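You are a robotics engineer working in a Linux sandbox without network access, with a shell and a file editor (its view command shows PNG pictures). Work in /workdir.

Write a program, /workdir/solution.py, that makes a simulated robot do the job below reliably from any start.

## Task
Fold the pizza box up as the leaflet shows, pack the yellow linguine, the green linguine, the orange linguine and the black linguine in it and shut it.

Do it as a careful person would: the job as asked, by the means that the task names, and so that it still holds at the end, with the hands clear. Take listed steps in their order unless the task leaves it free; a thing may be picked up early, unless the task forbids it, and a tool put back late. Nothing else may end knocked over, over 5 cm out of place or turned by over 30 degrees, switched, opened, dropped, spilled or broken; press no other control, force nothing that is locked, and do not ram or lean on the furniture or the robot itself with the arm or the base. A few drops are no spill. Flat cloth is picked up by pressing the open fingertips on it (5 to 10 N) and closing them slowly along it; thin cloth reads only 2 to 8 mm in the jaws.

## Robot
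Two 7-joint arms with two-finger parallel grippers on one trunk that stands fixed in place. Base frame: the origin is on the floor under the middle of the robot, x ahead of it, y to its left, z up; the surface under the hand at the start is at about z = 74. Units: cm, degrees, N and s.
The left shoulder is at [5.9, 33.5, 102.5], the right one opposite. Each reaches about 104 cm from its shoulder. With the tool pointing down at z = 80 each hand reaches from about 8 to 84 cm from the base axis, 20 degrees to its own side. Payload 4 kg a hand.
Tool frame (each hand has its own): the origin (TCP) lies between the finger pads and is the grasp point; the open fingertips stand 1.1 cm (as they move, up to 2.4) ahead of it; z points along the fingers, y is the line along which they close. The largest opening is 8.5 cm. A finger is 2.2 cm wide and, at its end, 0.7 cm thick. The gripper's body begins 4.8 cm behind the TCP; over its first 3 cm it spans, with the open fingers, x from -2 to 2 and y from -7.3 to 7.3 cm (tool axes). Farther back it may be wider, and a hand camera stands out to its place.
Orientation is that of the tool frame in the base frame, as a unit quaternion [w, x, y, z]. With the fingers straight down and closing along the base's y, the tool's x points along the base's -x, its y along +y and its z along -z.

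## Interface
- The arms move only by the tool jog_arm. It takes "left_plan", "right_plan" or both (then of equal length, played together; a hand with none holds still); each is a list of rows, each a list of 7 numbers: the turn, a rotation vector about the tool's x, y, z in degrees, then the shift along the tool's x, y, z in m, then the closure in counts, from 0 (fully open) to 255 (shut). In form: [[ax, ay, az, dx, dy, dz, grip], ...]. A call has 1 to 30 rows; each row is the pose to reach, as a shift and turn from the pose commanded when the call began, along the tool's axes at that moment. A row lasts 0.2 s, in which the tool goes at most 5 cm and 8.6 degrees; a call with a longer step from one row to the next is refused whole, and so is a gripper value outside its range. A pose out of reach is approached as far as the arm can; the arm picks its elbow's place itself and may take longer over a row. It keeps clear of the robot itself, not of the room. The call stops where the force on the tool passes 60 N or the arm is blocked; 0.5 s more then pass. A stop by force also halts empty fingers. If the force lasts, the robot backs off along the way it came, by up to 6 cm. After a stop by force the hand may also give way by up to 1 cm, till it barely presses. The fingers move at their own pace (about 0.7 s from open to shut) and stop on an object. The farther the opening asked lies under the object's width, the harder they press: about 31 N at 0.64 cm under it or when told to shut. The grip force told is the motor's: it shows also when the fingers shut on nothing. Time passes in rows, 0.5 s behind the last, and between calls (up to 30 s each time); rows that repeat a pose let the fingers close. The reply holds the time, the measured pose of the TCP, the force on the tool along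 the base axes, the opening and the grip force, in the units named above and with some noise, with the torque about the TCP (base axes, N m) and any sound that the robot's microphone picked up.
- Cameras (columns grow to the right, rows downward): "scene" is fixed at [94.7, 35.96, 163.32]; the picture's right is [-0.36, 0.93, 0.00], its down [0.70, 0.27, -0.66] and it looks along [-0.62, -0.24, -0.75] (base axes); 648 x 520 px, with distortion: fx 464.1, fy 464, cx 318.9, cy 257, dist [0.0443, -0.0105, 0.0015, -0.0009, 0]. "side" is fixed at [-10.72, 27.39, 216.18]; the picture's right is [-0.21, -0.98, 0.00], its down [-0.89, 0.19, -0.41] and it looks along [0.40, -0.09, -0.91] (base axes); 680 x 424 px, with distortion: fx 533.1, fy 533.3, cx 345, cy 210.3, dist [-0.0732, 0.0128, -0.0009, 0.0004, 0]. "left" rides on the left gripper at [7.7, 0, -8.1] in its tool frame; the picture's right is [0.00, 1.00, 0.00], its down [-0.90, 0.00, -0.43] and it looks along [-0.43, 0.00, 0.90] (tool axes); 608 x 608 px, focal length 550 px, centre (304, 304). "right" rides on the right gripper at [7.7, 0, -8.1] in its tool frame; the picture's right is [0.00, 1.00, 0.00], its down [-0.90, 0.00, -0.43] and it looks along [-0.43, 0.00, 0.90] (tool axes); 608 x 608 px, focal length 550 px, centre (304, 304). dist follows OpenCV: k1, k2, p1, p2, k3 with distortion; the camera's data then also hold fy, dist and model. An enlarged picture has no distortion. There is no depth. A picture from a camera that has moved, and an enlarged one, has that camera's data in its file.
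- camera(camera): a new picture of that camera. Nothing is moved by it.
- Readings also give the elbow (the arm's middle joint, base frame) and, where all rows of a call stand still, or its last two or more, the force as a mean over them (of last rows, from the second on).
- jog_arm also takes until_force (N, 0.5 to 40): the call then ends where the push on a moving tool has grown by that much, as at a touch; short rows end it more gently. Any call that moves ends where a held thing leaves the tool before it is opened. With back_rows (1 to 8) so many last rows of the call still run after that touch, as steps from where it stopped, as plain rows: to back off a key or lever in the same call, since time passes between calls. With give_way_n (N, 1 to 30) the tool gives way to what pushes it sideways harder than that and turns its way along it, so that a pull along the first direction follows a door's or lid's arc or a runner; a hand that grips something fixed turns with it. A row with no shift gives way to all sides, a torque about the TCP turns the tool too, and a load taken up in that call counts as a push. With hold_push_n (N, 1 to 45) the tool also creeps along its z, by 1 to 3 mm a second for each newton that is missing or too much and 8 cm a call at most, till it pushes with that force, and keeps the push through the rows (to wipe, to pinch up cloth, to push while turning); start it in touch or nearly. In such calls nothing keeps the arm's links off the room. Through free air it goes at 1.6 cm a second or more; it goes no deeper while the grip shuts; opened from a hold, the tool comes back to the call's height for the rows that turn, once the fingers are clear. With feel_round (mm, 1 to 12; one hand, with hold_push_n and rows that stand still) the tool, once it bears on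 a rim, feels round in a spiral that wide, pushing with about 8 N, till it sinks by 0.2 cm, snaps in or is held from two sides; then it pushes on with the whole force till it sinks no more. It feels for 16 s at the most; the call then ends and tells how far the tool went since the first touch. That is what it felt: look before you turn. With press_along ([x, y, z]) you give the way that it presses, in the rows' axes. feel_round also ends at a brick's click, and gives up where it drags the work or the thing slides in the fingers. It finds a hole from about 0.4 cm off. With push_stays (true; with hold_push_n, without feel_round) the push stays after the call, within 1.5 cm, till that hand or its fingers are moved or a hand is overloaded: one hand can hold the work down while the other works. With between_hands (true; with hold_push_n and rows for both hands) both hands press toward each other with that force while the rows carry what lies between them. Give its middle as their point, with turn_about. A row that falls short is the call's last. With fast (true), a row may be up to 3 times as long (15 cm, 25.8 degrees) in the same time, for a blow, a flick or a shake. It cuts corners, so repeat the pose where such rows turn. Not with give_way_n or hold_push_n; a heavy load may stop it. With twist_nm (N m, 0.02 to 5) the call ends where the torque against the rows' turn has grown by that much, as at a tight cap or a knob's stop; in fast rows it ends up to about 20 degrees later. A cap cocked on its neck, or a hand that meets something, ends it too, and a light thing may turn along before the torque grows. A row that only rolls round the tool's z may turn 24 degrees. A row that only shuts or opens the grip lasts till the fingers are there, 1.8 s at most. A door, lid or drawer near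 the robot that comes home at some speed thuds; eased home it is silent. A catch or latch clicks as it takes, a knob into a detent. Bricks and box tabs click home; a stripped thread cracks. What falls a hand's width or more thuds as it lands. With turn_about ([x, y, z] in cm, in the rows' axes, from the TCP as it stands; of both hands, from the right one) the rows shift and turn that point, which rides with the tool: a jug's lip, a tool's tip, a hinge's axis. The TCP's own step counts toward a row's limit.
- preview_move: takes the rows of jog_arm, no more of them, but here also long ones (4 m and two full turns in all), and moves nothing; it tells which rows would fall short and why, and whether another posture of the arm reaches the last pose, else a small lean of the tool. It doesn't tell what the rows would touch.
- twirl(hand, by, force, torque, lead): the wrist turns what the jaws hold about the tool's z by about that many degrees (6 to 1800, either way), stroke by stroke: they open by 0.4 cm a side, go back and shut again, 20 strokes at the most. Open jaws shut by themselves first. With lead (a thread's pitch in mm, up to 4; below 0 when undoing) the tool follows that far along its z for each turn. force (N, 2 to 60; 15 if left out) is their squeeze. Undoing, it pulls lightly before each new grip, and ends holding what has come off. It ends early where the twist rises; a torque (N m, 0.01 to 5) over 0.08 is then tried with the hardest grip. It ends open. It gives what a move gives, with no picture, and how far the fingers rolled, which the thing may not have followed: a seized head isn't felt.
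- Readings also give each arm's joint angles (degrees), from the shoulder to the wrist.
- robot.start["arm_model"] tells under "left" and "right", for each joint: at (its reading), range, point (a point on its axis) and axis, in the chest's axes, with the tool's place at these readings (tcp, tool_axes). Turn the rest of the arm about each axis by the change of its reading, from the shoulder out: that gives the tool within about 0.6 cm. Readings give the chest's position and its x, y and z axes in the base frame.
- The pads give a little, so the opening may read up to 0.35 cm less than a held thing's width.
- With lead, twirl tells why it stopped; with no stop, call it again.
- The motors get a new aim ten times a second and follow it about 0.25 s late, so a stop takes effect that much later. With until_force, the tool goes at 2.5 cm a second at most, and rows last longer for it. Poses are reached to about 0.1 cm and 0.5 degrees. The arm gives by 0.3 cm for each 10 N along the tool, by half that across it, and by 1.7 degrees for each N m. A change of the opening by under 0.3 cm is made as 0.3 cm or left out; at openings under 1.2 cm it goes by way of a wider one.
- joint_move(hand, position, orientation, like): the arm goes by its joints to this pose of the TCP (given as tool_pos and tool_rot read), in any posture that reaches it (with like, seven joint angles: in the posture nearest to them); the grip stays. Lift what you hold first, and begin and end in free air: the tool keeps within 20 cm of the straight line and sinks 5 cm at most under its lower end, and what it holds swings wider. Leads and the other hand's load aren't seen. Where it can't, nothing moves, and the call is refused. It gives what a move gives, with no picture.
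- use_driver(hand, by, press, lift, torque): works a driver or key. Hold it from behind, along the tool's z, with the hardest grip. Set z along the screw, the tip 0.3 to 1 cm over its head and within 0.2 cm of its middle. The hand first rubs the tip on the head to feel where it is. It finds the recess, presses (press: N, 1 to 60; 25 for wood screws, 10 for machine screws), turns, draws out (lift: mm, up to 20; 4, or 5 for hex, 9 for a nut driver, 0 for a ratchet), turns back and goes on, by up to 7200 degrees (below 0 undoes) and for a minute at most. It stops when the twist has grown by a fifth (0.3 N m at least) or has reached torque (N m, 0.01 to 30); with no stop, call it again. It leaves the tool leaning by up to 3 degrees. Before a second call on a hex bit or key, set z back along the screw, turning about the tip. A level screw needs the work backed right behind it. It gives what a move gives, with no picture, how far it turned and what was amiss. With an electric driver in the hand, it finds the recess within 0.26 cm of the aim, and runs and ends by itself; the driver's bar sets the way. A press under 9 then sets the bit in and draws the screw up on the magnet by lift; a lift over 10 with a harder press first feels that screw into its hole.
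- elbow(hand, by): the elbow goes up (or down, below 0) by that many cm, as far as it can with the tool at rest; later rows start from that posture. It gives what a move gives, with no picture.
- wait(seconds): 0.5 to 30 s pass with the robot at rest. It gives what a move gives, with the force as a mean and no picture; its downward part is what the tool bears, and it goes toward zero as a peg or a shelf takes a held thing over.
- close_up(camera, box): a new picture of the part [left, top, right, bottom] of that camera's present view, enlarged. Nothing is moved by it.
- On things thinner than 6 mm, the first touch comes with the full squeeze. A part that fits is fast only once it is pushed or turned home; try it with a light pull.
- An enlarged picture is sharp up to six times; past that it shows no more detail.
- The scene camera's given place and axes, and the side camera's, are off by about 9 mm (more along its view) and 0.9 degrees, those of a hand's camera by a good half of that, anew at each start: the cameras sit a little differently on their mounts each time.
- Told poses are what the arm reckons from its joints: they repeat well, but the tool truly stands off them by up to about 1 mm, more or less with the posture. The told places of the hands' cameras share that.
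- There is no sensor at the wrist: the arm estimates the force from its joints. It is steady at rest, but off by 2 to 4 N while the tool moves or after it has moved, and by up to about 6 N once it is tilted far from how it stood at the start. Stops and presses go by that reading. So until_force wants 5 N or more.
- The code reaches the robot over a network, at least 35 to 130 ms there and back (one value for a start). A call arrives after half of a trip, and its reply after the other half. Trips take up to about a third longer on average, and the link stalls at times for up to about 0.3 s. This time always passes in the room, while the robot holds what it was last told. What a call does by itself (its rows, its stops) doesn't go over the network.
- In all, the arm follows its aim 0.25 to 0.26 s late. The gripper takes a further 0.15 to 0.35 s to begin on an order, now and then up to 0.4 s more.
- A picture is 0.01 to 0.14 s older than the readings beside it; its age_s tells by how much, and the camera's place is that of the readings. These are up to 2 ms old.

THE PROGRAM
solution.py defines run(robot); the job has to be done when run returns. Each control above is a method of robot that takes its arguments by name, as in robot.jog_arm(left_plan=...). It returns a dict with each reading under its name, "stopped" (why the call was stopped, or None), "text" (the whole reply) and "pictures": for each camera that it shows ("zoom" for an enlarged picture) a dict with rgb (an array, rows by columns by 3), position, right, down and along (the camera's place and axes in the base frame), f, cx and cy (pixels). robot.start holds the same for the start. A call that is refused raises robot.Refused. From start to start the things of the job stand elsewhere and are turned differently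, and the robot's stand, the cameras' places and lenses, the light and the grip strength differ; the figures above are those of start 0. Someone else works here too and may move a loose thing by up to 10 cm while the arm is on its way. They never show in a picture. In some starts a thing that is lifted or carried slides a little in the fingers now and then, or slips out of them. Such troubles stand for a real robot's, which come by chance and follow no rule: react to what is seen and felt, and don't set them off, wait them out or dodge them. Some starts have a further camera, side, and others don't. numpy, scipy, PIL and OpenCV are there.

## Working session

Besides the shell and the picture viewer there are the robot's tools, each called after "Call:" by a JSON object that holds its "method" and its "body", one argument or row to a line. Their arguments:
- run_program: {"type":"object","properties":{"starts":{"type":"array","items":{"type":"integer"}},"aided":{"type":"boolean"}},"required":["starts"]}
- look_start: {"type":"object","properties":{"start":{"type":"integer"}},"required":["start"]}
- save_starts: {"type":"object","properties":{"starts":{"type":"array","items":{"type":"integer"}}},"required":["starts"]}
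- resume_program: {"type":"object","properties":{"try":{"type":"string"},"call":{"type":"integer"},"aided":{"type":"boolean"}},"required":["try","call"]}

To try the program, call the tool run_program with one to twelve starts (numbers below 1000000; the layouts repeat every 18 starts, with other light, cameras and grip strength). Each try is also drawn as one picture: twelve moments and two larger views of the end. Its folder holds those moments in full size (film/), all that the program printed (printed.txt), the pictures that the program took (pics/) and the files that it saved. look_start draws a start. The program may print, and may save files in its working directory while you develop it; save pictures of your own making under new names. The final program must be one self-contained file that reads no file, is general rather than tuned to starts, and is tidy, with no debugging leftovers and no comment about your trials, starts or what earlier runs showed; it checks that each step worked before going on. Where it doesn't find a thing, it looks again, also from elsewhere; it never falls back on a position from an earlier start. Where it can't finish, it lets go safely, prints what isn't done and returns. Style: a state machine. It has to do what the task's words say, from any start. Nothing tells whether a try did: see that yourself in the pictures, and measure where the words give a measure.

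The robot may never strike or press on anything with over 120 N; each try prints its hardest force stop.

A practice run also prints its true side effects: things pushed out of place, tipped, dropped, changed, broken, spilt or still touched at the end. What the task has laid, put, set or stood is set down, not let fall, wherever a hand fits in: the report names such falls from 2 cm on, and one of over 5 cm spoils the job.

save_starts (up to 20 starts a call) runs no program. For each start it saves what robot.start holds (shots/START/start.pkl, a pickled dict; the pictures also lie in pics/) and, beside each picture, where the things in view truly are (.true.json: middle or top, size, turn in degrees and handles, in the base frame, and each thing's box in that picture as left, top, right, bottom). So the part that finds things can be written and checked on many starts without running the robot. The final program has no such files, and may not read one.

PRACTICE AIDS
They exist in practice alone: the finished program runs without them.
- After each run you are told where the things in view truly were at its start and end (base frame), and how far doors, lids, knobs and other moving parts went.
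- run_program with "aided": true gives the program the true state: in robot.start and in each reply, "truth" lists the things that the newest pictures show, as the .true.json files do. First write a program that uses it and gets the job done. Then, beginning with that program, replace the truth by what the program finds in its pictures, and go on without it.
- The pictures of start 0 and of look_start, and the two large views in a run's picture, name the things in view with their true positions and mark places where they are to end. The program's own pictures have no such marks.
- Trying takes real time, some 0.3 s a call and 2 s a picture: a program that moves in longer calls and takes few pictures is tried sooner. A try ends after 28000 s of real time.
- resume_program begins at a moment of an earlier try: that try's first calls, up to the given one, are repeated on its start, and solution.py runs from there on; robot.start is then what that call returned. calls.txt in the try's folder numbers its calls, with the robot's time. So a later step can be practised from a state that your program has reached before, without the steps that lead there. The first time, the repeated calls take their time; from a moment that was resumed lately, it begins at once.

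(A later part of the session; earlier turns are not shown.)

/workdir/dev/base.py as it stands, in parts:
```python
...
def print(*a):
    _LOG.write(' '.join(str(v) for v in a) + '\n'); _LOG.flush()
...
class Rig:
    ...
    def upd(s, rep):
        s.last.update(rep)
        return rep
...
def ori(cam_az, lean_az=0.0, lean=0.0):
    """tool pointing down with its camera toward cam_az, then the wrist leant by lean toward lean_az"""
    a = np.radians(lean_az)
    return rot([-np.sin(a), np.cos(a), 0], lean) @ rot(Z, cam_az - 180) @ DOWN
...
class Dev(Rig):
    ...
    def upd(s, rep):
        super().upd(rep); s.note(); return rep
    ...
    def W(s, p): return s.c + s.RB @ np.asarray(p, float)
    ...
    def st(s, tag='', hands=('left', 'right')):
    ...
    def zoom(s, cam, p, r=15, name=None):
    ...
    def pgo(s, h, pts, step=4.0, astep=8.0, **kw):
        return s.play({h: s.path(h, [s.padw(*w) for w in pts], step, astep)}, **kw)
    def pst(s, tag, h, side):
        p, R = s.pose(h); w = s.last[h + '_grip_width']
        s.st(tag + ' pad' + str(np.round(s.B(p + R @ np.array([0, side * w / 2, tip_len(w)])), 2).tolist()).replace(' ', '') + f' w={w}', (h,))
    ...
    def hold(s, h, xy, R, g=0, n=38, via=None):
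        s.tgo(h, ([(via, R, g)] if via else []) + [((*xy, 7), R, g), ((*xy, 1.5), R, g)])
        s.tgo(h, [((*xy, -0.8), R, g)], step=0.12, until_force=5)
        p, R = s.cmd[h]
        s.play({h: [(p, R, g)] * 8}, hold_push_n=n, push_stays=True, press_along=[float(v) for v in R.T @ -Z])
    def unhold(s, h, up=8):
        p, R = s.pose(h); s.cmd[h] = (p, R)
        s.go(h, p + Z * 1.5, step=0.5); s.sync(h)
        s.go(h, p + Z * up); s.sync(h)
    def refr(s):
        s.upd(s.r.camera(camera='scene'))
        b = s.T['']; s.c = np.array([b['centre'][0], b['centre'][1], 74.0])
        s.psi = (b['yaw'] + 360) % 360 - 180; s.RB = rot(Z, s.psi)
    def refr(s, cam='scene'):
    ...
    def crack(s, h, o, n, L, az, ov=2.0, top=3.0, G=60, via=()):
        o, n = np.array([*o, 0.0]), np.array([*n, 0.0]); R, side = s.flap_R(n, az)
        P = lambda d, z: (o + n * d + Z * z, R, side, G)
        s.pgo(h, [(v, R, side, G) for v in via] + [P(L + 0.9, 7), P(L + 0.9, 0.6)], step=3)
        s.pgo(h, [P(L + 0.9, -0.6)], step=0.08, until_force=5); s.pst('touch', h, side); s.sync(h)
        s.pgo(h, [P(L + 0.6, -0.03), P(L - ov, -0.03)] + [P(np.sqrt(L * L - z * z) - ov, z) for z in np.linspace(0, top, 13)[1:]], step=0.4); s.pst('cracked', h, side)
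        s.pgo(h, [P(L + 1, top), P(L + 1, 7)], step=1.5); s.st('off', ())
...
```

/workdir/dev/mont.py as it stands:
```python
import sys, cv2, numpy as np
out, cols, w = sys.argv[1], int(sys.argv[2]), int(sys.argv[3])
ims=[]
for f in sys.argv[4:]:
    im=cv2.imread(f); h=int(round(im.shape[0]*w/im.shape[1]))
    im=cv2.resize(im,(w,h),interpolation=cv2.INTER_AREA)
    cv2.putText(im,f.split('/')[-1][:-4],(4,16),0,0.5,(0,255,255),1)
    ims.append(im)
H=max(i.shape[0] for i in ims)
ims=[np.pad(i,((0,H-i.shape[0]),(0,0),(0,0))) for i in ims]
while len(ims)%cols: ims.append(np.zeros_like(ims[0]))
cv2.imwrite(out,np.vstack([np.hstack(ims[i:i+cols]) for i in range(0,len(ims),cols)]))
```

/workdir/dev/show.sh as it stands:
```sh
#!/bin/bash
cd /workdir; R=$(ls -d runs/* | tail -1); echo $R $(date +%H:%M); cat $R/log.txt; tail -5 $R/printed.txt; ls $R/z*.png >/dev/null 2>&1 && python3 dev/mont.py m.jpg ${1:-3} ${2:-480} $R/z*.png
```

```bash
cd /workdir && dev/show.sh 2 600
```

```text
runs/021_start15 17:10
over pad[0.14,5.91,4.49] w=0.0 t=220 FW=91 IW=97 LBE=82 LFE=92 LS=80 RBE=86 RFE=92 RS=80 WT=12 box=[-0.0,-0.0,0.1],2,0 |l [0.14,5.91,4.49] F[-1,4,13]
rel pad[0.1,11.05,9.07] w=0.0 t=222 FW=52 IW=53 LBE=82 LFE=82 LS=79 RBE=86 RFE=83 RS=79 WT=2 box=[-0.0,-0.0,0.1],2,0 |l [0.1,11.05,9.07] F[0,1,1]
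rel pad[0.01,9.7,5.52] w=4.99 t=224 FW=47 IW=53 LBE=82 LFE=82 LS=79 RBE=86 RFE=83 RS=79 WT=1 box=[-0.0,-0.0,0.1],2,0 |l [-0.01,11.86,4.26] F[0,3,2]
(0, 11, 3.4) pad[0.11,11.06,3.37] w=5.04 t=226 FW=56 IW=53 LBE=82 LFE=82 LS=79 RBE=86 RFE=83 RS=79 WT=1 box=[-0.0,-0.0,0.1],2,0 |l [0.12,8.88,4.63] F[1,3,0]
STOP stopped in row 5 (left hand): the held thing left the tool; the comman
(0, 8.9, 3.8) pad[0.09,9.23,3.75] w=4.4 t=230 FW=82 IW=53 LBE=82 LFE=87 LS=78 RBE=86 RFE=87 RS=78 WT=-6 box=[-0.0,-0.0,0.1],2,0 |l [0.09,7.32,4.85] F[1,5,0]
(0, 8.9, 3) pad[0.07,9.23,3.69] w=4.29 t=231 FW=82 IW=62 LBE=82 LFE=87 LS=78 RBE=86 RFE=87 RS=78 WT=-7 box=[-0.0,-0.0,0.1],2,0 |l [0.08,7.27,4.58] F[-1,9,13]
(0, 8.9, 2.5) pad[0.07,9.35,3.59] w=4.08 t=233 FW=81 IW=77 LBE=82 LFE=87 LS=77 RBE=86 RFE=87 RS=78 WT=-9 box=[-0.0,-0.0,0.1],2,0 |l [0.08,7.37,4.08] F[-2,11,20]
(0, 8.9, 2.2) pad[0.09,9.27,3.64] w=4.08 t=235 FW=83 IW=78 LBE=82 LFE=88 LS=77 RBE=86 RFE=88 RS=78 WT=-4 box=[-0.0,-0.0,0.1],2,0 |l [0.1,7.23,3.8] F[-1,7,22]
(0, 8.9, 1.8) pad[0.07,9.68,3.58] w=4.08 t=236 FW=79 IW=82 LBE=82 LFE=87 LS=77 RBE=86 RFE=87 RS=78 WT=2 box=[-0.0,-0.0,0.1],2,0 |l [0.07,7.64,3.58] F[-2,6,27]
(0, 8.9, 1.5) pad[0.11,10.17,3.3] w=4.08 t=237 FW=73 IW=90 LBE=82 LFE=85 LS=77 RBE=86 RFE=85 RS=78 WT=2 box=[-0.0,-0.0,0.1],2,0 |l [0.11,8.13,3.29] F[-2,7,28]
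(0, 8.9, 1.5) pad[0.1,10.57,3.14] w=4.08 t=239 FW=68 IW=95 LBE=82 LFE=83 LS=77 RBE=86 RFE=83 RS=78 WT=3 box=[-0.0,-0.0,0.1],2,0 |l [0.1,8.53,3.13] F[-3,9,27]
(0, 8.9, 1.5) pad[0.12,11.01,2.96] w=4.08 t=240 FW=62 IW=100 LBE=82 LFE=82 LS=78 RBE=86 RFE=83 RS=78 WT=3 box=[-0.0,-0.0,0.1],2,0 |l [0.12,8.97,2.95] F[-2,10,25]
free t=243 FW=52 IW=56 LBE=82 LFE=82 LS=77 RBE=86 RFE=83 RS=78 box=[-0.0,-0.0,0.1],2,0 |l [-0.07,8.39,8.85] F[1,1,1] |r [0.06,-2.0,0.79] F[-1,-4,31]
```

View /workdir/m.jpg

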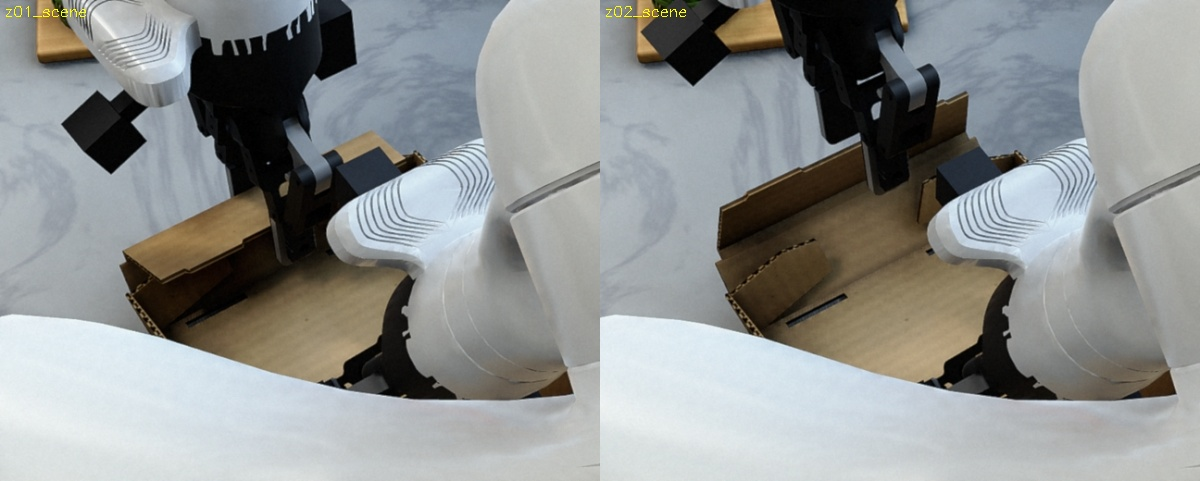

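```bash
cd /workdir && cat > dev/e2.py <<'EOF'
def run(robot):
    g = Dev(robot); g.refr(); h = 'left'
    def P(y, z, lean=0, G=255): return ((0, y, z), ori(180, 90, lean), -1, G)
    def O(y, z, lean, w): return ((0, y, z), ori(180, 90, lean), 1, int(255 * (1 - w / 8.5)))
    g.pgo(h, [P(15, 11, 20)], step=3)
    g.unhold('right', 8)
    g.hold('right', (0, -4), ori(180, 270, 35), g=255, n=30); g.refr()
    g.pgo(h, [P(15, 11, 20), P(15, 6, 20)], step=3)
    g.pgo(h, [P(y, z, l) for y, z, l in [(12, 6.5, 20), (9.5, 7.3, 20), (8, 7.3, 20), (7, 6.9, 20)]], step=0.8)
    for y, z, l in [(6.2, 6, 15), (5.9, 5.2, 10), (5.7, 4.4, 5), (5.7, 3.8, 0), (5.7, 3.2, 0), (5.8, 2.6, 0), (6, 2.0, 0)]:
        g.pgo(h, [P(y, z, l)], step=0.6); g.refr(); g.st(f'{y},{z}')
    g.zoom('scene', g.W((0, 8, 4)), 13)
    g.upd(robot.wait(seconds=5)); g.refr(); g.pst('over', h, -1)
    g.pgo(h, [P(5.7, 3.2, 0), P(5.9, 5.2, 10), P(6.2, 6, 15), P(8, 7.5, 20), P(11, 9, 20)], step=1); g.refr(); g.pst('rel', h, -1)
EOF
cat dev/base.py dev/e2.py > solution.py
```

```text
(no output)
```

Call:
{"method": "resume_program", "body": {
  "try": "019_start15",
  "call": 94,
  "aided": true
}}

```text
start 15: the program ran to its end; ended at 242 s after 29 calls; force stops 0; side effects: pizza box is still touched; picture: runs/022_start15/film.png
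truly, at the start (base frame, cm): pizza box middle [44.5, -15.8, 74.1], turned -179.0 degrees; linguine middle [49.5, 26.0, 76.5], turned -114.0 degrees; pizza box inside top [44.6, -15.9, 74.3], turned -179.0 degrees; linguine middle [46.0, 18.2, 76.5], turned -44.0 degrees; linguine middle [57.9, 22.2, 76.5], turned 26.0 degrees; linguine middle [54.3, 14.4, 76.5], turned 96.0 degrees; pizza box left side middle [54.9, -15.5, 74.1], turned to 0.0 degrees (shut 90.0, open 0.0); pizza box left back ear middle [55.1, -26.3, 74.1], turned to 0.0 degrees (shut 90.0, open 0.0); pasta nest board middle [51.9, 20.2, 74.5], turned 66.0 degrees; pizza box back wall middle [44.8, -26.6, 74.1], turned to -0.0 degrees (shut 90.0, open 0.0); pizza box left front ear middle [54.6, -4.5, 74.1], turned to -0.0 degrees (shut 90.0, open 0.0); pizza box front wall middle [44.3, -4.9, 74.1], turned to -0.0 degrees (shut 90.0, open 0.0); pizza box leaflet middle [75.2, -27.2, 87.3], turned -73.0 degrees; pizza box wall top middle [44.2, -2.5, 74.1], turned to -0.0 degrees (shut 90.0, open 0.0); pizza box right side middle [34.2, -16.0, 74.1], turned to 0.0 degrees (shut 90.0, open 0.0); pizza box inner wall middle [44.2, 0.0, 74.1], turned to 0.0 degrees (shut 90.0, open 0.0)
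truly, at the end (base frame, cm): pizza box middle [45.0, -16.1, 74.1], turned -178.0 degrees; linguine middle [49.5, 26.0, 76.5], turned -114.0 degrees; pizza box inside top [45.0, -16.3, 74.3], turned -178.0 degrees; linguine middle [46.0, 18.2, 76.5], turned -44.0 degrees; linguine middle [57.9, 22.2, 76.5], turned 26.0 degrees; linguine middle [54.3, 14.4, 76.5], turned 96.0 degrees; pizza box inner wall middle [44.7, -5.8, 79.8], turned to 64.5 degrees (shut 90.0, open 0.0); pizza box back wall middle [45.4, -26.9, 74.1], turned to 0.3 degrees (shut 90.0, open 0.0); pizza box right back ear middle [39.1, -24.8, 76.7], turned to 86.3 degrees (shut 90.0, open 0.0); pizza box wall top middle [44.7, -4.7, 77.9], turned to 10.9 degrees (shut 90.0, open 0.0); pizza box front wall middle [44.7, -6.1, 75.9], turned to 52.1 degrees (shut 90.0, open 0.0); pizza box right side middle [36.5, -16.4, 76.3], turned to 79.2 degrees (shut 90.0, open 0.0); pizza box left side middle [53.6, -15.9, 76.3], turned to 79.0 degrees (shut 90.0, open 0.0); pizza box right front ear middle [38.8, -7.7, 76.8], turned to 82.9 degrees (shut 90.0, open 0.0); pizza box left front ear middle [50.7, -7.2, 76.8], turned to 81.9 degrees (shut 90.0, open 0.0); pizza box lid middle [45.7, -37.2, 74.2], turned to -0.2 degrees (shut 90.0, open 0.0)
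truly, parts that move: pizza box left side turns from 90 (shut) to 0 (open) degrees: 0 at the start, 0 to 84.3 on the way, 79 at the end; pizza box left back ear turns from 90 (shut) to 0 (open) degrees: 0 at the start, 0 to 82.1 on the way, 82.1 at the end; pizza box back wall turns from 90 (shut) to 0 (open) degrees: -0 at the start, -0 to 0.3 on the way, 0.3 at the end; pizza box left front ear turns from 90 (shut) to 0 (open) degrees: -0 at the start, -0 to 92.5 on the way, 81.9 at the end; pizza box front wall turns from 90 (shut) to 0 (open) degrees: -0 at the start, -0 to 91.2 on the way, 52.1 at the end; pizza box wall top turns from 90 (shut) to 0 (open) degrees: -0 at the start, -0 to 26.5 on the way, 10.9 at the end; pizza box right side turns from 90 (shut) to 0 (open) degrees: 0 at the start, 0 to 84.3 on the way, 79.2 at the end; pizza box inner wall turns from 90 (shut) to 0 (open) degrees: 0 at the start, 0 to 113.8 on the way, 64.5 at the end
```

```bash
cd /workdir && dev/show.sh 2 600
```

```text
runs/022_start15 17:12
STOP stopped in row 16 (right hand): the force on the tool changed by as mu
6.2,6 t=227 FW=91 IW=62 LFE=92 LS=76 RBE=86 RFE=92 RS=76 WT=8 box=[0.0,0.1,0.1],2,0 |l [0.01,6.17,6.12] F[0,4,4] |r [-0.03,-3.99,0.37] F[-4,-2,31]
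5.9,5.2 t=228 FW=91 IW=73 LFE=92 LS=76 RBE=86 RFE=92 RS=76 WT=9 box=[0.0,0.1,0.1],2,0 |l [0.01,5.99,5.59] F[0,5,9] |r [-0.03,-3.99,0.37] F[-4,-2,30]
5.7,4.4 t=229 FW=91 IW=80 LFE=92 LS=77 RBE=86 RFE=92 RS=77 WT=10 box=[0.0,0.1,0.1],2,0 |l [0.04,5.83,5.19] F[-1,9,16] |r [-0.05,-3.99,0.37] F[-3,-2,30]
5.7,3.8 t=230 FW=91 IW=85 LFE=92 LS=78 RBE=86 RFE=92 RS=78 WT=11 box=[0.0,0.1,0.1],2,0 |l [0.05,5.8,4.95] F[-3,8,21] |r [-0.03,-3.99,0.37] F[-3,-2,30]
5.7,3.2 t=231 FW=91 IW=91 LFE=92 LS=78 RBE=86 RFE=92 RS=78 WT=11 box=[0.0,0.1,0.1],2,0 |l [0.11,5.68,4.66] F[-3,8,24] |r [-0.03,-3.99,0.37] F[-3,-2,30]
5.8,2.6 t=232 FW=91 IW=96 LFE=92 LS=79 RBE=86 RFE=92 RS=79 WT=13 box=[-0.0,0.1,0.1],2,0 |l [0.14,5.54,4.3] F[-2,6,27] |r [-0.04,-3.99,0.37] F[-3,-2,30]
6,2.0 t=233 FW=91 IW=101 LFE=92 LS=80 RBE=86 RFE=92 RS=80 WT=15 box=[-0.0,0.1,0.1],2,0 |l [0.18,5.46,3.88] F[-1,2,30] |r [-0.03,-3.99,0.37] F[-3,-2,30]
over pad[0.16,5.58,2.67] w=0.0 t=239 FW=89 IW=114 LFE=89 LS=84 RBE=86 RFE=89 RS=84 WT=26 box=[-0.0,0.1,0.1],2,0 |l [0.16,5.58,2.67] F[3,-3,10]
rel pad[0.05,11.01,8.94] w=0.0 t=242 FW=52 IW=64 LFE=82 LS=79 RBE=86 RFE=83 RS=79 WT=11 box=[-0.0,0.1,0.1],2,0 |l [0.05,11.01,8.94] F[1,1,2]
```

View /workdir/m.jpg

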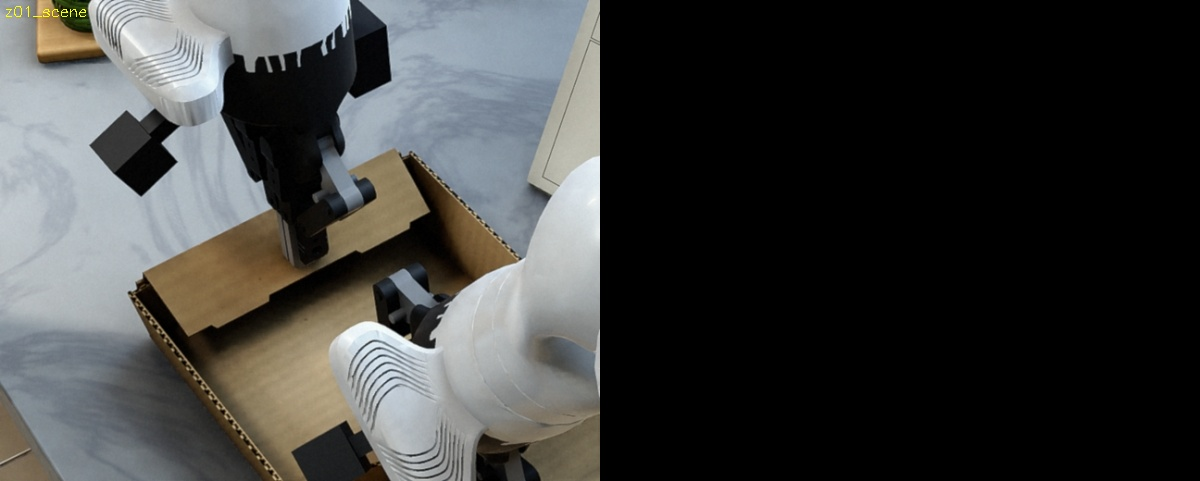

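```bash
cd /workdir && cat > dev/e2.py <<'EOF'
def run(robot):
    g = Dev(robot); g.refr(); h = 'left'
    def P(y, z, lean=0, G=255): return ((0, y, z), ori(180, 90, lean), -1, G)
    def O(y, z, lean, w): return ((0, y, z), ori(180, 90, lean), 1, int(255 * (1 - w / 8.5)))
    g.pgo(h, [P(15, 11, 20)], step=3)
    g.unhold('right', 8)
    g.hold('right', (0, -4), ori(180, 270, 35), g=255, n=40); g.refr()
    g.crack('left', (0, 13.6), (0, 1), 4.1, 180, ov=1.7, top=3.3, via=[(0, 19, 9)]); g.refr(); g.st('cr')
    g.pgo(h, [P(19, 7, 20), P(19, 7, 20), P(19, 0.6, 20)], step=3)
    g.pgo(h, [P(y, z, l) for y, z, l in [(17.5, 0.6, 20), (16.3, 1.6, 20), (15, 2.4, 20), (13.5, 2.8, 20)]], step=0.8); g.refr(); g.st('a')
    for y, z, l in [(12.3, 2.7, 15), (11.5, 2.3, 10), (11, 1.7, 5), (10.8, 1.2, 0), (10.8, 0.8, 0)]:
        g.pgo(h, [P(y, z, l)], step=0.6); g.refr(); g.st(f'{y},{z}', (h,))
    g.upd(robot.wait(seconds=5)); g.refr(); g.pst('over', h, -1)
    g.zoom('scene', g.W((0, 8, 4)), 13)
    g.pgo(h, [P(11, 1.7, 5), P(12, 3, 15), P(14, 4, 20), P(16, 7, 20)], step=1); g.refr(); g.pst('rel', h, -1)
    g.zoom('scene', g.W((0, 8, 4)), 13)
EOF
cat dev/base.py dev/e2.py > solution.py
```

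```text
(no output)
```

Call:
{"method": "resume_program", "body": {
  "try": "015_start15",
  "call": 69,
  "aided": true
}}

```text
start 15: the program ran to its end; ended at 221 s after 34 calls; force stops 0; side effects: pizza box is still touched; picture: runs/023_start15/film.png
truly, at the start (base frame, cm): pizza box middle [44.5, -15.8, 74.1], turned -179.0 degrees; linguine middle [49.5, 26.0, 76.5], turned -114.0 degrees; pizza box inside top [44.6, -15.9, 74.3], turned -179.0 degrees; linguine middle [46.0, 18.2, 76.5], turned -44.0 degrees; linguine middle [57.9, 22.2, 76.5], turned 26.0 degrees; linguine middle [54.3, 14.4, 76.5], turned 96.0 degrees; pizza box left side middle [54.9, -15.5, 74.1], turned to 0.0 degrees (shut 90.0, open 0.0); pizza box left back ear middle [55.1, -26.3, 74.1], turned to 0.0 degrees (shut 90.0, open 0.0); pasta nest board middle [51.9, 20.2, 74.5], turned 66.0 degrees; pizza box back wall middle [44.8, -26.6, 74.1], turned to -0.0 degrees (shut 90.0, open 0.0); pizza box left front ear middle [54.6, -4.5, 74.1], turned to -0.0 degrees (shut 90.0, open 0.0); pizza box front wall middle [44.3, -4.9, 74.1], turned to -0.0 degrees (shut 90.0, open 0.0); pizza box leaflet middle [75.2, -27.2, 87.3], turned -73.0 degrees; pizza box wall top middle [44.2, -2.5, 74.1], turned to -0.0 degrees (shut 90.0, open 0.0); pizza box right side middle [34.2, -16.0, 74.1], turned to 0.0 degrees (shut 90.0, open 0.0); pizza box inner wall middle [44.2, 0.0, 74.1], turned to 0.0 degrees (shut 90.0, open 0.0)
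truly, at the end (base frame, cm): pizza box middle [45.0, -16.0, 74.1], turned -178.0 degrees; linguine middle [49.5, 26.0, 76.5], turned -114.0 degrees; pizza box inside top [45.0, -16.2, 74.3], turned -178.0 degrees; linguine middle [46.0, 18.2, 76.5], turned -44.0 degrees; linguine middle [57.9, 22.2, 76.5], turned 26.0 degrees; linguine middle [54.3, 14.4, 76.5], turned 96.0 degrees; pizza box back wall middle [45.4, -26.8, 74.1], turned to 0.3 degrees (shut 90.0, open 0.0); pizza box right back ear middle [39.0, -24.7, 76.8], turned to 86.3 degrees (shut 90.0, open 0.0); pizza box left back ear middle [51.7, -24.4, 76.8], turned to 82.1 degrees (shut 90.0, open 0.0); pizza box inner wall middle [44.5, -2.5, 76.3], turned to 91.6 degrees (shut 90.0, open 0.0); pizza box wall top middle [44.5, -2.7, 74.2], turned to 1.5 degrees (shut 90.0, open 0.0); pizza box left side middle [53.7, -15.7, 76.2], turned to 75.9 degrees (shut 90.0, open 0.0); pizza box right side middle [36.3, -16.3, 76.2], turned to 75.8 degrees (shut 90.0, open 0.0); pizza box front wall middle [44.6, -5.2, 74.2], turned to 0.4 degrees (shut 90.0, open 0.0); pizza box left front ear middle [50.7, -7.1, 76.9], turned to 81.8 degrees (shut 90.0, open 0.0); pizza box right front ear middle [38.6, -7.6, 76.9], turned to 82.9 degrees (shut 90.0, open 0.0)
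truly, parts that move: pizza box left side turns from 90 (shut) to 0 (open) degrees: 0 at the start, 0 to 75.9 on the way, 75.9 at the end; pizza box left back ear turns from 90 (shut) to 0 (open) degrees: 0 at the start, 0 to 82.2 on the way, 82.1 at the end; pizza box back wall turns from 90 (shut) to 0 (open) degrees: -0 at the start, -0 to 0.3 on the way, 0.3 at the end; pizza box left front ear turns from 90 (shut) to 0 (open) degrees: -0 at the start, -0 to 81.9 on the way, 81.8 at the end; pizza box front wall turns from 90 (shut) to 0 (open) degrees: -0 at the start, -0.3 to 12.8 on the way, 0.4 at the end; pizza box wall top turns from 90 (shut) to 0 (open) degrees: -0 at the start, -0 to 13.8 on the way, 1.5 at the end; pizza box right side turns from 90 (shut) to 0 (open) degrees: 0 at the start, 0 to 75.8 on the way, 75.8 at the end; pizza box inner wall turns from 90 (shut) to 0 (open) degrees: 0 at the start, 0 to 154.9 on the way, 91.6 at the end
```

```bash
cd /workdir && dev/show.sh 2 600; tail -1 $(ls -d runs/* | tail -1)/calls.txt
```

```text
runs/023_start15 17:14
STOP stopped in row 17 (right hand): the force on the tool changed by as mu
STOP stopped in row 13 (left hand): the force on the tool changed by as muc
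touch pad[0.08,18.68,0.07] w=6.56 t=196 LBE=82 LFE=82 LS=76 RBE=86 RFE=83 RS=76 box=[0.0,0.0,0.1],2,0 |l [0.07,15.42,0.4] F[0,2,2]
cracked pad[0.13,14.94,3.95] w=6.75 t=200 IW=62 LBE=82 LFE=82 LS=76 RBE=86 RFE=83 RS=76 WT=7 box=[0.1,-0.1,0.1],2,0 |l [0.15,11.58,4.23] F[0,12,12]
off t=202 IW=28 LBE=82 LFE=82 LS=76 RBE=86 RFE=83 RS=76 WT=1 box=[0.1,-0.1,0.1],2,0
cr t=202 IW=28 LBE=82 LFE=82 LS=76 RBE=86 RFE=83 RS=76 WT=1 box=[0.0,0.0,0.1],2,0 |l [-0.04,15.57,7.35] F[0,0,1] |r [0.0,-3.96,0.34] F[-5,-4,40]
a t=206 FW=13 IW=79 LBE=82 LFE=82 LS=76 RBE=86 RFE=83 RS=76 WT=13 box=[0.0,0.0,0.1],2,0 |l [0.02,13.78,2.74] F[0,7,1] |r [0.01,-3.97,0.34] F[-5,-4,40]
12.3,2.7 t=207 FW=11 IW=109 LBE=82 LFE=82 LS=76 RBE=86 RFE=83 RS=76 WT=12 box=[0.0,0.0,0.1],2,0 |l [0.03,12.72,2.65] F[0,9,2]
11.5,2.3 t=208 FW=4 IW=132 LBE=82 LFE=82 LS=76 RBE=86 RFE=83 RS=76 WT=9 box=[0.0,0.0,0.1],2,0 |l [0.08,11.68,2.35] F[1,8,4]
11,1.7 t=210 FW=1 IW=146 LBE=82 LFE=82 LS=76 RBE=86 RFE=83 RS=76 WT=9 box=[0.0,0.0,0.1],2,0 |l [0.01,11.08,1.78] F[0,5,4]
10.8,1.2 t=211 IW=155 LBE=82 LFE=82 LS=76 RBE=86 RFE=83 RS=76 WT=8 box=[0.0,0.0,0.1],2,0 |l [-0.02,10.77,1.39] F[0,4,4]
10.8,0.8 t=212 IW=155 LBE=82 LFE=82 LS=76 RBE=86 RFE=83 RS=76 WT=14 box=[0.0,0.0,0.1],2,0 |l [-0.04,10.67,1.11] F[0,2,8]
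over pad[-0.03,10.65,1.1] w=0.0 t=217 IW=155 LBE=82 LFE=82 LS=76 RBE=86 RFE=83 RS=76 WT=14 box=[-0.0,-0.0,0.1],2,0 |l [-0.03,10.65,1.1] F[0,3,8]
rel pad[0.01,16.03,7.04] w=0.0 t=220 IW=92 LBE=82 LFE=82 LS=76 RBE=86 RFE=83 RS=76 WT=2 box=[-0.0,-0.0,0.1],2,0 |l [0.01,16.03,7.04] F[1,1,1]
103 220.5 s close_up
```

View /workdir/m.jpg

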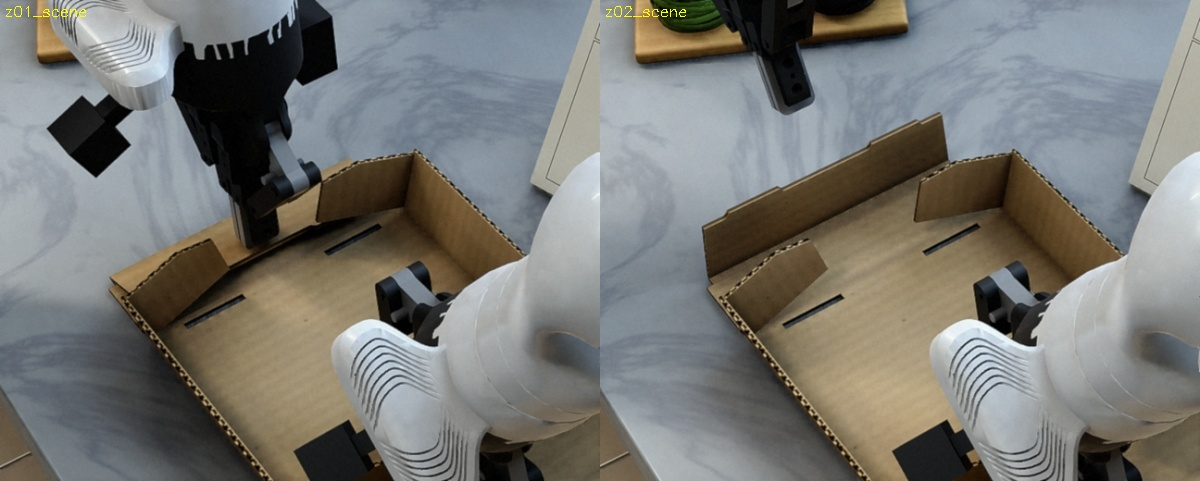

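```bash
cd /workdir && cat > dev/e2.py <<'EOF'
def run(robot):
    g = Dev(robot); g.refr(); h = 'left'
    def O(y, z, lean, w): return ((0, y, z), ori(180, 90, lean), 1, int(255 * (1 - w / 8.5)))
    def step(w, n=1, **kw):
        r = g.pgo(h, [w] * n, step=0.6, **kw); g.refr(); g.pst(str(np.round(w[0][1:], 1)), h, 1)
        if 'click' in r['text']: print(r['text'][-300:])
    g.pgo(h, [O(16, 7, 10, 3), O(15, 7, 10, 3), O(15, 7, 10, 3)], step=2)
    g.pgo(h, [O(15.2, 7, 10, 3), O(15.2, 0.15, 10, 3)], step=2)
    step(O(14.3, 0.15, 10, 3)); step(O(13.0, 0.15, 10, 3)); step(O(12.9, 1.0, 10, 3)); step(O(12.6, 2.0, 10, 3))
    g.zoom('scene', g.W((0, 8, 4)), 13)
EOF
cat dev/base.py dev/e2.py > solution.py
```

```text
(no output)
```

Call:
{"method": "resume_program", "body": {
  "try": "023_start15",
  "call": 103,
  "aided": true
}}

```text
start 15: the program ran to its end; ended at 229 s after 13 calls; force stops 0; side effects: pizza box is still touched; pizza box inner is still touched; picture: runs/024_start15/film.png
truly, at the start (base frame, cm): pizza box middle [44.5, -15.8, 74.1], turned -179.0 degrees; linguine middle [49.5, 26.0, 76.5], turned -114.0 degrees; pizza box inside top [44.6, -15.9, 74.3], turned -179.0 degrees; linguine middle [46.0, 18.2, 76.5], turned -44.0 degrees; linguine middle [57.9, 22.2, 76.5], turned 26.0 degrees; linguine middle [54.3, 14.4, 76.5], turned 96.0 degrees; pizza box left side middle [54.9, -15.5, 74.1], turned to 0.0 degrees (shut 90.0, open 0.0); pizza box left back ear middle [55.1, -26.3, 74.1], turned to 0.0 degrees (shut 90.0, open 0.0); pasta nest board middle [51.9, 20.2, 74.5], turned 66.0 degrees; pizza box back wall middle [44.8, -26.6, 74.1], turned to -0.0 degrees (shut 90.0, open 0.0); pizza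 box left front ear middle [54.6, -4.5, 74.1], turned to -0.0 degrees (shut 90.0, open 0.0); pizza box front wall middle [44.3, -4.9, 74.1], turned to -0.0 degrees (shut 90.0, open 0.0); pizza box leaflet middle [75.2, -27.2, 87.3], turned -73.0 degrees; pizza box wall top middle [44.2, -2.5, 74.1], turned to -0.0 degrees (shut 90.0, open 0.0); pizza box right side middle [34.2, -16.0, 74.1], turned to 0.0 degrees (shut 90.0, open 0.0); pizza box inner wall middle [44.2, 0.0, 74.1], turned to 0.0 degrees (shut 90.0, open 0.0)
truly, at the end (base frame, cm): pizza box middle [45.0, -16.0, 74.1], turned -178.0 degrees; linguine middle [49.5, 26.0, 76.5], turned -114.0 degrees; pizza box inside top [45.0, -16.1, 74.3], turned -178.0 degrees; linguine middle [46.0, 18.2, 76.5], turned -44.0 degrees; linguine middle [57.9, 22.2, 76.5], turned 26.0 degrees; linguine middle [54.3, 14.4, 76.5], turned 96.0 degrees; pizza box inner wall middle [44.5, -3.3, 77.6], turned to 91.6 degrees (shut 90.0, open 0.0); pizza box wall top middle [44.5, -2.9, 75.5], turned to 2.0 degrees (shut 90.0, open 0.0); pizza box front wall middle [44.6, -5.2, 74.8], turned to 16.9 degrees (shut 90.0, open 0.0); pizza box back wall middle [45.4, -26.8, 74.1], turned to 0.4 degrees (shut 90.0, open 0.0); pizza box right back ear middle [39.0, -24.7, 76.8], turned to 86.3 degrees (shut 90.0, open 0.0); pizza box left back ear middle [51.7, -24.4, 76.8], turned to 82.1 degrees (shut 90.0, open 0.0); pizza box right front ear middle [38.6, -7.6, 76.9], turned to 82.9 degrees (shut 90.0, open 0.0); pizza box left front ear middle [50.8, -7.0, 76.9], turned to 81.8 degrees (shut 90.0, open 0.0); pizza box left side middle [53.7, -15.6, 76.2], turned to 75.9 degrees (shut 90.0, open 0.0); pizza box right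 side middle [36.4, -16.3, 76.2], turned to 75.8 degrees (shut 90.0, open 0.0)
truly, parts that move: pizza box left side turns from 90 (shut) to 0 (open) degrees: 0 at the start, 0 to 75.9 on the way, 75.9 at the end; pizza box left back ear turns from 90 (shut) to 0 (open) degrees: 0 at the start, 0 to 82.2 on the way, 82.1 at the end; pizza box back wall turns from 90 (shut) to 0 (open) degrees: -0 at the start, -0 to 0.4 on the way, 0.4 at the end; pizza box left front ear turns from 90 (shut) to 0 (open) degrees: -0 at the start, -0 to 81.9 on the way, 81.8 at the end; pizza box front wall turns from 90 (shut) to 0 (open) degrees: -0 at the start, -0.3 to 16.9 on the way, 16.9 at the end; pizza box wall top turns from 90 (shut) to 0 (open) degrees: -0 at the start, -0 to 13.8 on the way, 2 at the end; pizza box right side turns from 90 (shut) to 0 (open) degrees: 0 at the start, 0 to 75.8 on the way, 75.8 at the end; pizza box inner wall turns from 90 (shut) to 0 (open) degrees: 0 at the start, 0 to 154.9 on the way, 91.6 at the end
```

```bash
cd /workdir && dev/show.sh 2 600; tail -1 $(ls -d runs/* | tail -1)/calls.txt
```

```text
runs/024_start15 17:17
[14.3  0.2] pad[-0.05,14.26,0.11] w=2.96 t=225 IW=92 LBE=82 LFE=82 LS=76 RBE=86 RFE=83 RS=76 WT=2 box=[-0.0,-0.0,0.1],2,0 |l [-0.06,12.81,0.38] F[0,1,2]
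[13.   0.2] pad[-0.03,13.68,0.13] w=3.07 t=227 IW=92 LBE=82 LFE=82 LS=76 RBE=86 RFE=83 RS=76 WT=2 box=[-0.0,-0.0,0.1],2,0 |l [-0.03,12.17,0.38] F[-2,11,5]
[12.9  1. ] pad[-0.03,13.65,0.61] w=3.07 t=228 FW=6 IW=92 LBE=82 LFE=82 LS=76 RBE=86 RFE=83 RS=76 WT=2 box=[-0.0,-0.0,0.1],2,0 |l [-0.03,12.13,0.86] F[1,9,-1]
[12.6  2. ] pad[-0.01,13.42,1.53] w=3.07 t=229 FW=17 IW=92 LBE=82 LFE=82 LS=76 RBE=86 RFE=83 RS=76 WT=2 box=[-0.0,-0.0,0.1],2,0 |l [-0.01,11.9,1.78] F[1,10,-1]
116 229.3 s close_up
```

```bash
cd /workdir && cat > dev/e2.py <<'EOF'
def run(robot):
    g = Dev(robot); g.refr(); h = 'left'
    def O(y, z, lean, w): return ((0, y, z), ori(180, 90, lean), 1, int(255 * (1 - w / 8.5)))
    def I(y, z, lean):
        w = (8.85 - y) / np.cos(np.radians(lean))
        return O(8.85, z - w * np.sin(np.radians(lean)), lean, w)
    def step(*w, **kw):
        r = g.pgo(h, list(w), step=0.5, astep=4, **kw); g.refr(); g.pst(str(np.round(w[-1][0][1:], 1)), h, 1)
        if 'click' in r['text']: print(r['text'][-300:])
    g.pgo(h, [O(16, 7, 10, 6.5), O(15, 7, 10, 6.5), O(15, 7, 10, 6.5)], step=2)
    g.pgo(h, [O(15.2, 7, 10, 6.5), O(15.2, 0.15, 10, 6.5)], step=2)
    step(O(14.3, 0.15, 10, 6.5), O(12.9, 0.15, 10, 6.5), O(12.8, 1.0, 10, 6.5), O(12.5, 2.0, 10, 6.5), O(11.9, 3.0, 12, 6.5))
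    step(O(11, 3.3, 18, 6.5))
    step(O(10, 3.5, 25, 6.5))
    step(O(8.85, 3.7, 30, 6.5))
    g.zoom('scene', g.W((0, 8, 4)), 13)
    step(*[O(8.85, 3.9, 30, 3.9)] * 4)
    for y, z, l in [(5.4, 5.0, 25), (5.4, 4.3, 25), (5.6, 3.6, 20), (6.0, 2.9, 15), (6.5, 2.4, 10), (7.1, 2.0, 5), (7.7, 1.8, 0), (8.3, 1.8, 0)]:
        step(*[I(y, z, l)] * 3)
    g.zoom('scene', g.W((0, 8, 4)), 13)
    g.upd(robot.wait(seconds=5)); g.refr(); g.pst('w', h, 1)
EOF
cat dev/base.py dev/e2.py > solution.py
```

```text
(no output)
```

Call:
{"method": "resume_program", "body": {
  "try": "023_start15",
  "call": 103,
  "aided": true
}}

```text
start 15: the program ran to its end; ended at 253 s after 35 calls; force stops 0; side effects: pizza box is still touched; pizza box front is still touched; pizza box inner is still touched; picture: runs/025_start15/film.png
truly, at the start (base frame, cm): pizza box middle [44.5, -15.8, 74.1], turned -179.0 degrees; linguine middle [49.5, 26.0, 76.5], turned -114.0 degrees; pizza box inside top [44.6, -15.9, 74.3], turned -179.0 degrees; linguine middle [46.0, 18.2, 76.5], turned -44.0 degrees; linguine middle [57.9, 22.2, 76.5], turned 26.0 degrees; linguine middle [54.3, 14.4, 76.5], turned 96.0 degrees; pizza box left side middle [54.9, -15.5, 74.1], turned to 0.0 degrees (shut 90.0, open 0.0); pizza box left back ear middle [55.1, -26.3, 74.1], turned to 0.0 degrees (shut 90.0, open 0.0); pasta nest board middle [51.9, 20.2, 74.5], turned 66.0 degrees; pizza box back wall middle [44.8, -26.6, 74.1], turned to -0.0 degrees (shut 90.0, open 0.0); pizza box left front ear middle [54.6, -4.5, 74.1], turned to -0.0 degrees (shut 90.0, open 0.0); pizza box front wall middle [44.3, -4.9, 74.1], turned to -0.0 degrees (shut 90.0, open 0.0);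 pizza box leaflet middle [75.2, -27.2, 87.3], turned -73.0 degrees; pizza box wall top middle [44.2, -2.5, 74.1], turned to -0.0 degrees (shut 90.0, open 0.0); pizza box right side middle [34.2, -16.0, 74.1], turned to 0.0 degrees (shut 90.0, open 0.0); pizza box inner wall middle [44.2, 0.0, 74.1], turned to 0.0 degrees (shut 90.0, open 0.0)
truly, at the end (base frame, cm): pizza box middle [45.1, -15.9, 74.1], turned -178.0 degrees; linguine middle [49.5, 26.0, 76.5], turned -114.0 degrees; pizza box inside top [45.1, -16.1, 74.3], turned -178.0 degrees; linguine middle [46.0, 18.2, 76.5], turned -44.0 degrees; linguine middle [57.9, 22.2, 76.5], turned 26.0 degrees; linguine middle [54.3, 14.4, 76.5], turned 96.0 degrees; pizza box wall top middle [44.8, -7.6, 78.6], turned to 59.2 degrees (shut 90.0, open 0.0); pizza box inner wall middle [44.8, -7.9, 76.7], turned to 120.1 degrees (shut 90.0, open 0.0); pizza box front wall middle [44.7, -7.3, 76.3], turned to 90.6 degrees (shut 90.0, open 0.0); pizza box back wall middle [45.5, -26.8, 74.2], turned to 0.4 degrees (shut 90.0, open 0.0); pizza box right front ear middle [39.2, -7.8, 76.4], turned to 90.0 degrees (shut 90.0, open 0.0); pizza box left front ear middle [50.3, -7.4, 76.4], turned to 90.0 degrees (shut 90.0, open 0.0); pizza box right back ear middle [39.6, -24.6, 76.4], turned to 86.3 degrees (shut 90.0, open 0.0); pizza box left back ear middle [51.2, -24.4, 76.4], turned to 82.1 degrees (shut 90.0, open 0.0); pizza box left side middle [53.3, -15.6, 76.3], turned to 87.6 degrees (shut 90.0, open 0.0); pizza box right side middle [36.8, -16.3, 76.3], turned to 87.6 degrees (shut 90.0, open 0.0)
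truly, parts that move: pizza box left side turns from 90 (shut) to 0 (open) degrees: 0 at the start, 0 to 87.6 on the way, 87.6 at the end; pizza box left back ear turns from 90 (shut) to 0 (open) degrees: 0 at the start, 0 to 82.1 on the way, 82.1 at the end; pizza box back wall turns from 90 (shut) to 0 (open) degrees: -0 at the start, -0 to 0.4 on the way, 0.4 at the end; pizza box left front ear turns from 90 (shut) to 0 (open) degrees: -0 at the start, -0 to 94.5 on the way, 90 at the end; pizza box front wall turns from 90 (shut) to 0 (open) degrees: -0 at the start, -0 to 91.3 on the way, 90.6 at the end; pizza box wall top turns from 90 (shut) to 0 (open) degrees: -0 at the start, -0 to 59.2 on the way, 59.2 at the end; pizza box right side turns from 90 (shut) to 0 (open) degrees: 0 at the start, 0 to 87.6 on the way, 87.6 at the end; pizza box inner wall turns from 90 (shut) to 0 (open) degrees: 0 at the start, 0 to 125.2 on the way, 120.1 at the end
```

```bash
cd /workdir && dev/show.sh 2 600; tail -1 $(ls -d runs/* | tail -1)/calls.txt
```

```text
runs/025_start15 17:19
[11.9  3. ] pad[0.04,12.59,3.08] w=6.69 t=227 FW=36 IW=92 LBE=82 LFE=82 LS=76 RBE=86 RFE=83 RS=76 WT=3 box=[-0.0,-0.0,0.1],2,0 |l [0.04,9.31,3.72] F[-1,11,4]
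[11.   3.3] pad[0.05,11.86,3.8] w=6.75 t=228 FW=48 IW=92 LBE=82 LFE=82 LS=76 RBE=86 RFE=83 RS=76 WT=3 box=[-0.0,-0.0,0.1],2,0 |l [0.05,8.62,4.76] F[-2,15,10]
[10.   3.5] pad[0.01,10.19,3.41] w=6.59 t=229 FW=66 IW=92 LBE=82 LFE=82 LS=76 RBE=86 RFE=83 RS=76 WT=1 box=[-0.0,-0.0,0.1],2,0 |l [0.0,7.2,4.78] F[0,6,1]
[8.8 3.7] pad[0.01,9.03,3.74] w=6.59 t=230 FW=85 IW=89 LBE=82 LFE=89 LS=76 RBE=86 RFE=88 RS=76 WT=1 box=[-0.0,-0.0,0.1],2,0 |l [0.01,6.17,5.38] F[0,8,1]
[8.8 3.9] pad[-0.05,8.9,3.84] w=3.92 t=232 FW=86 IW=87 LBE=82 LFE=88 LS=76 RBE=86 RFE=88 RS=76 box=[-0.0,-0.0,0.1],2,0 |l [-0.05,7.21,4.82] F[-1,5,0]
[8.8 3.4] pad[-0.01,8.83,3.6] w=3.92 t=234 FW=88 IW=90 LBE=82 LFE=90 LS=76 RBE=86 RFE=90 RS=76 WT=1 box=[-0.0,-0.0,0.1],2,0 |l [-0.02,7.06,4.44] F[1,5,6]
[8.8 2.7] pad[0.06,9.03,3.01] w=4.24 t=236 FW=89 IW=96 LBE=82 LFE=89 LS=78 RBE=86 RFE=92 RS=78 WT=2 box=[-0.0,-0.0,0.1],2,0 |l [0.06,7.12,3.93] F[0,4,4]
STOP stopped in row 4 (left hand): the held thing left the tool; the comman
[8.8 2.4] pad[-0.0,9.27,2.44] w=4.48 t=237 FW=89 IW=107 LBE=82 LFE=89 LS=80 RBE=86 RFE=89 RS=80 WT=3 box=[-0.0,-0.0,0.1],2,0 |l [-0.01,7.16,3.21] F[2,1,4]
[8.8 2.1] pad[-0.0,8.75,2.65] w=3.17 t=239 FW=90 IW=113 LBE=82 LFE=90 LS=81 RBE=86 RFE=90 RS=81 WT=8 box=[-0.0,-0.0,0.1],2,0 |l [0.0,7.22,3.07] F[0,0,9]
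[8.8 2. ] pad[-0.03,8.75,2.66] w=2.69 t=241 FW=90 IW=118 LBE=82 LFE=90 LS=83 RBE=86 RFE=90 RS=83 WT=13 box=[0.0,-0.0,0.1],2,0 |l [-0.03,7.43,2.91] F[-1,1,12]
[8.8 1.8] pad[-0.02,8.8,2.64] w=2.16 t=243 FW=90 IW=121 LBE=82 LFE=90 LS=85 RBE=86 RFE=90 RS=85 WT=22 box=[0.0,-0.0,0.1],2,0 |l [-0.02,7.73,2.74] F[-1,0,14]
[8.8 1.8] pad[0.02,8.78,2.6] w=1.57 t=245 FW=90 IW=125 LBE=82 LFE=90 LS=86 RBE=86 RFE=90 RS=86 WT=34 box=[0.0,-0.0,0.1],2,0 |l [0.02,7.99,2.6] F[0,-1,13]
[8.8 1.8] pad[0.04,8.77,2.47] w=1.15 t=247 FW=91 IW=125 LBE=82 LFE=90 LS=87 RBE=86 RFE=90 RS=87 WT=47 box=[0.0,-0.0,0.1],2,0 |l [0.04,8.19,2.47] F[0,-3,11]
w pad[0.03,8.76,2.28] w=0.91 t=253 FW=91 IW=120 LBE=82 LFE=90 LS=88 RBE=86 RFE=90 RS=88 WT=59 box=[0.0,0.1,0.1],2,0 |l [0.03,8.3,2.28] F[0,-2,11]
138 252.7 s camera
```

View /workdir/m.jpg

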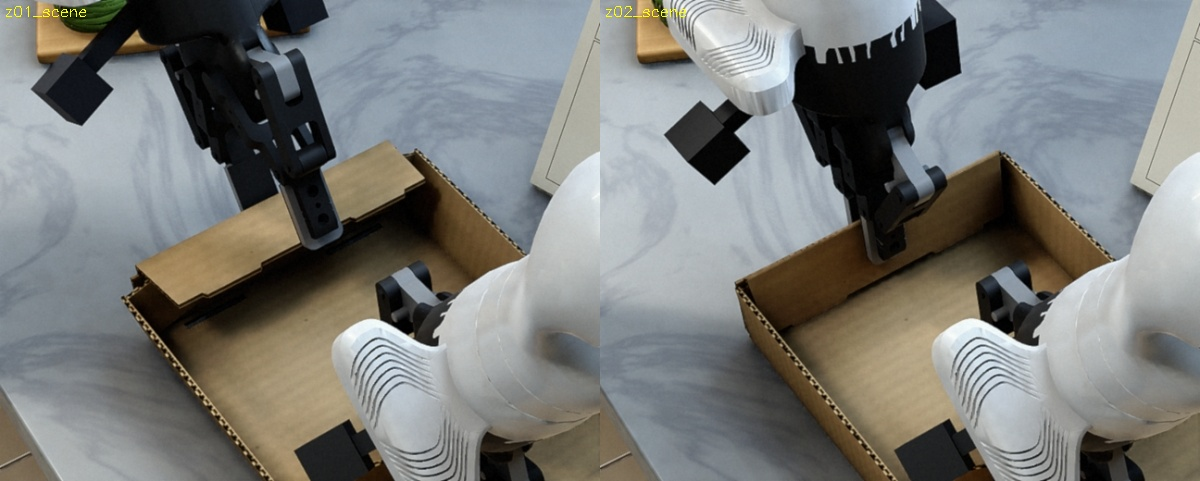

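```bash
cd /workdir && python3 - <<'EOF'
s=open('dev/e2.py').read()
s=s.replace("""    g.zoom('scene', g.W((0, 8, 4)), 13)
    g.upd(robot.wait(seconds=5)); g.refr(); g.pst('w', h, 1)
""","""    print(g.last['text'])
    step(*[O(8.45, 1.8, 0, 0)] * 8)
    for z in (1.4, 1.0, 0.6):
        step(*[O(8.45, z, 0, 0)] * 6)
    print(g.last['text'])
    step(*[O(8.45, 1.6, 0, 0)] * 2)
    step(*[O(9.3, 1.6, 0, 2)] * 6)
    step(O(9.3, 7, 0, 2))
    g.zoom('scene', g.W((0, 8, 4)), 13)
""").replace("    g.zoom('scene', g.W((0, 8, 4)), 13)\n    step(*[O(8.85, 3.9","    step(*[O(8.85, 3.9")
s=s.replace("""        r = g.pgo(h, list(w), step=0.5, astep=4, **kw); g.refr();""","""        r = g.pgo(h, list(w), step=0.5, astep=4, **kw); g.refr(); g.last['text'] = r['text'];""")
open('dev/e2.py','w').write(s)
EOF
cat dev/base.py dev/e2.py > solution.py
```

```text
(no output)
```

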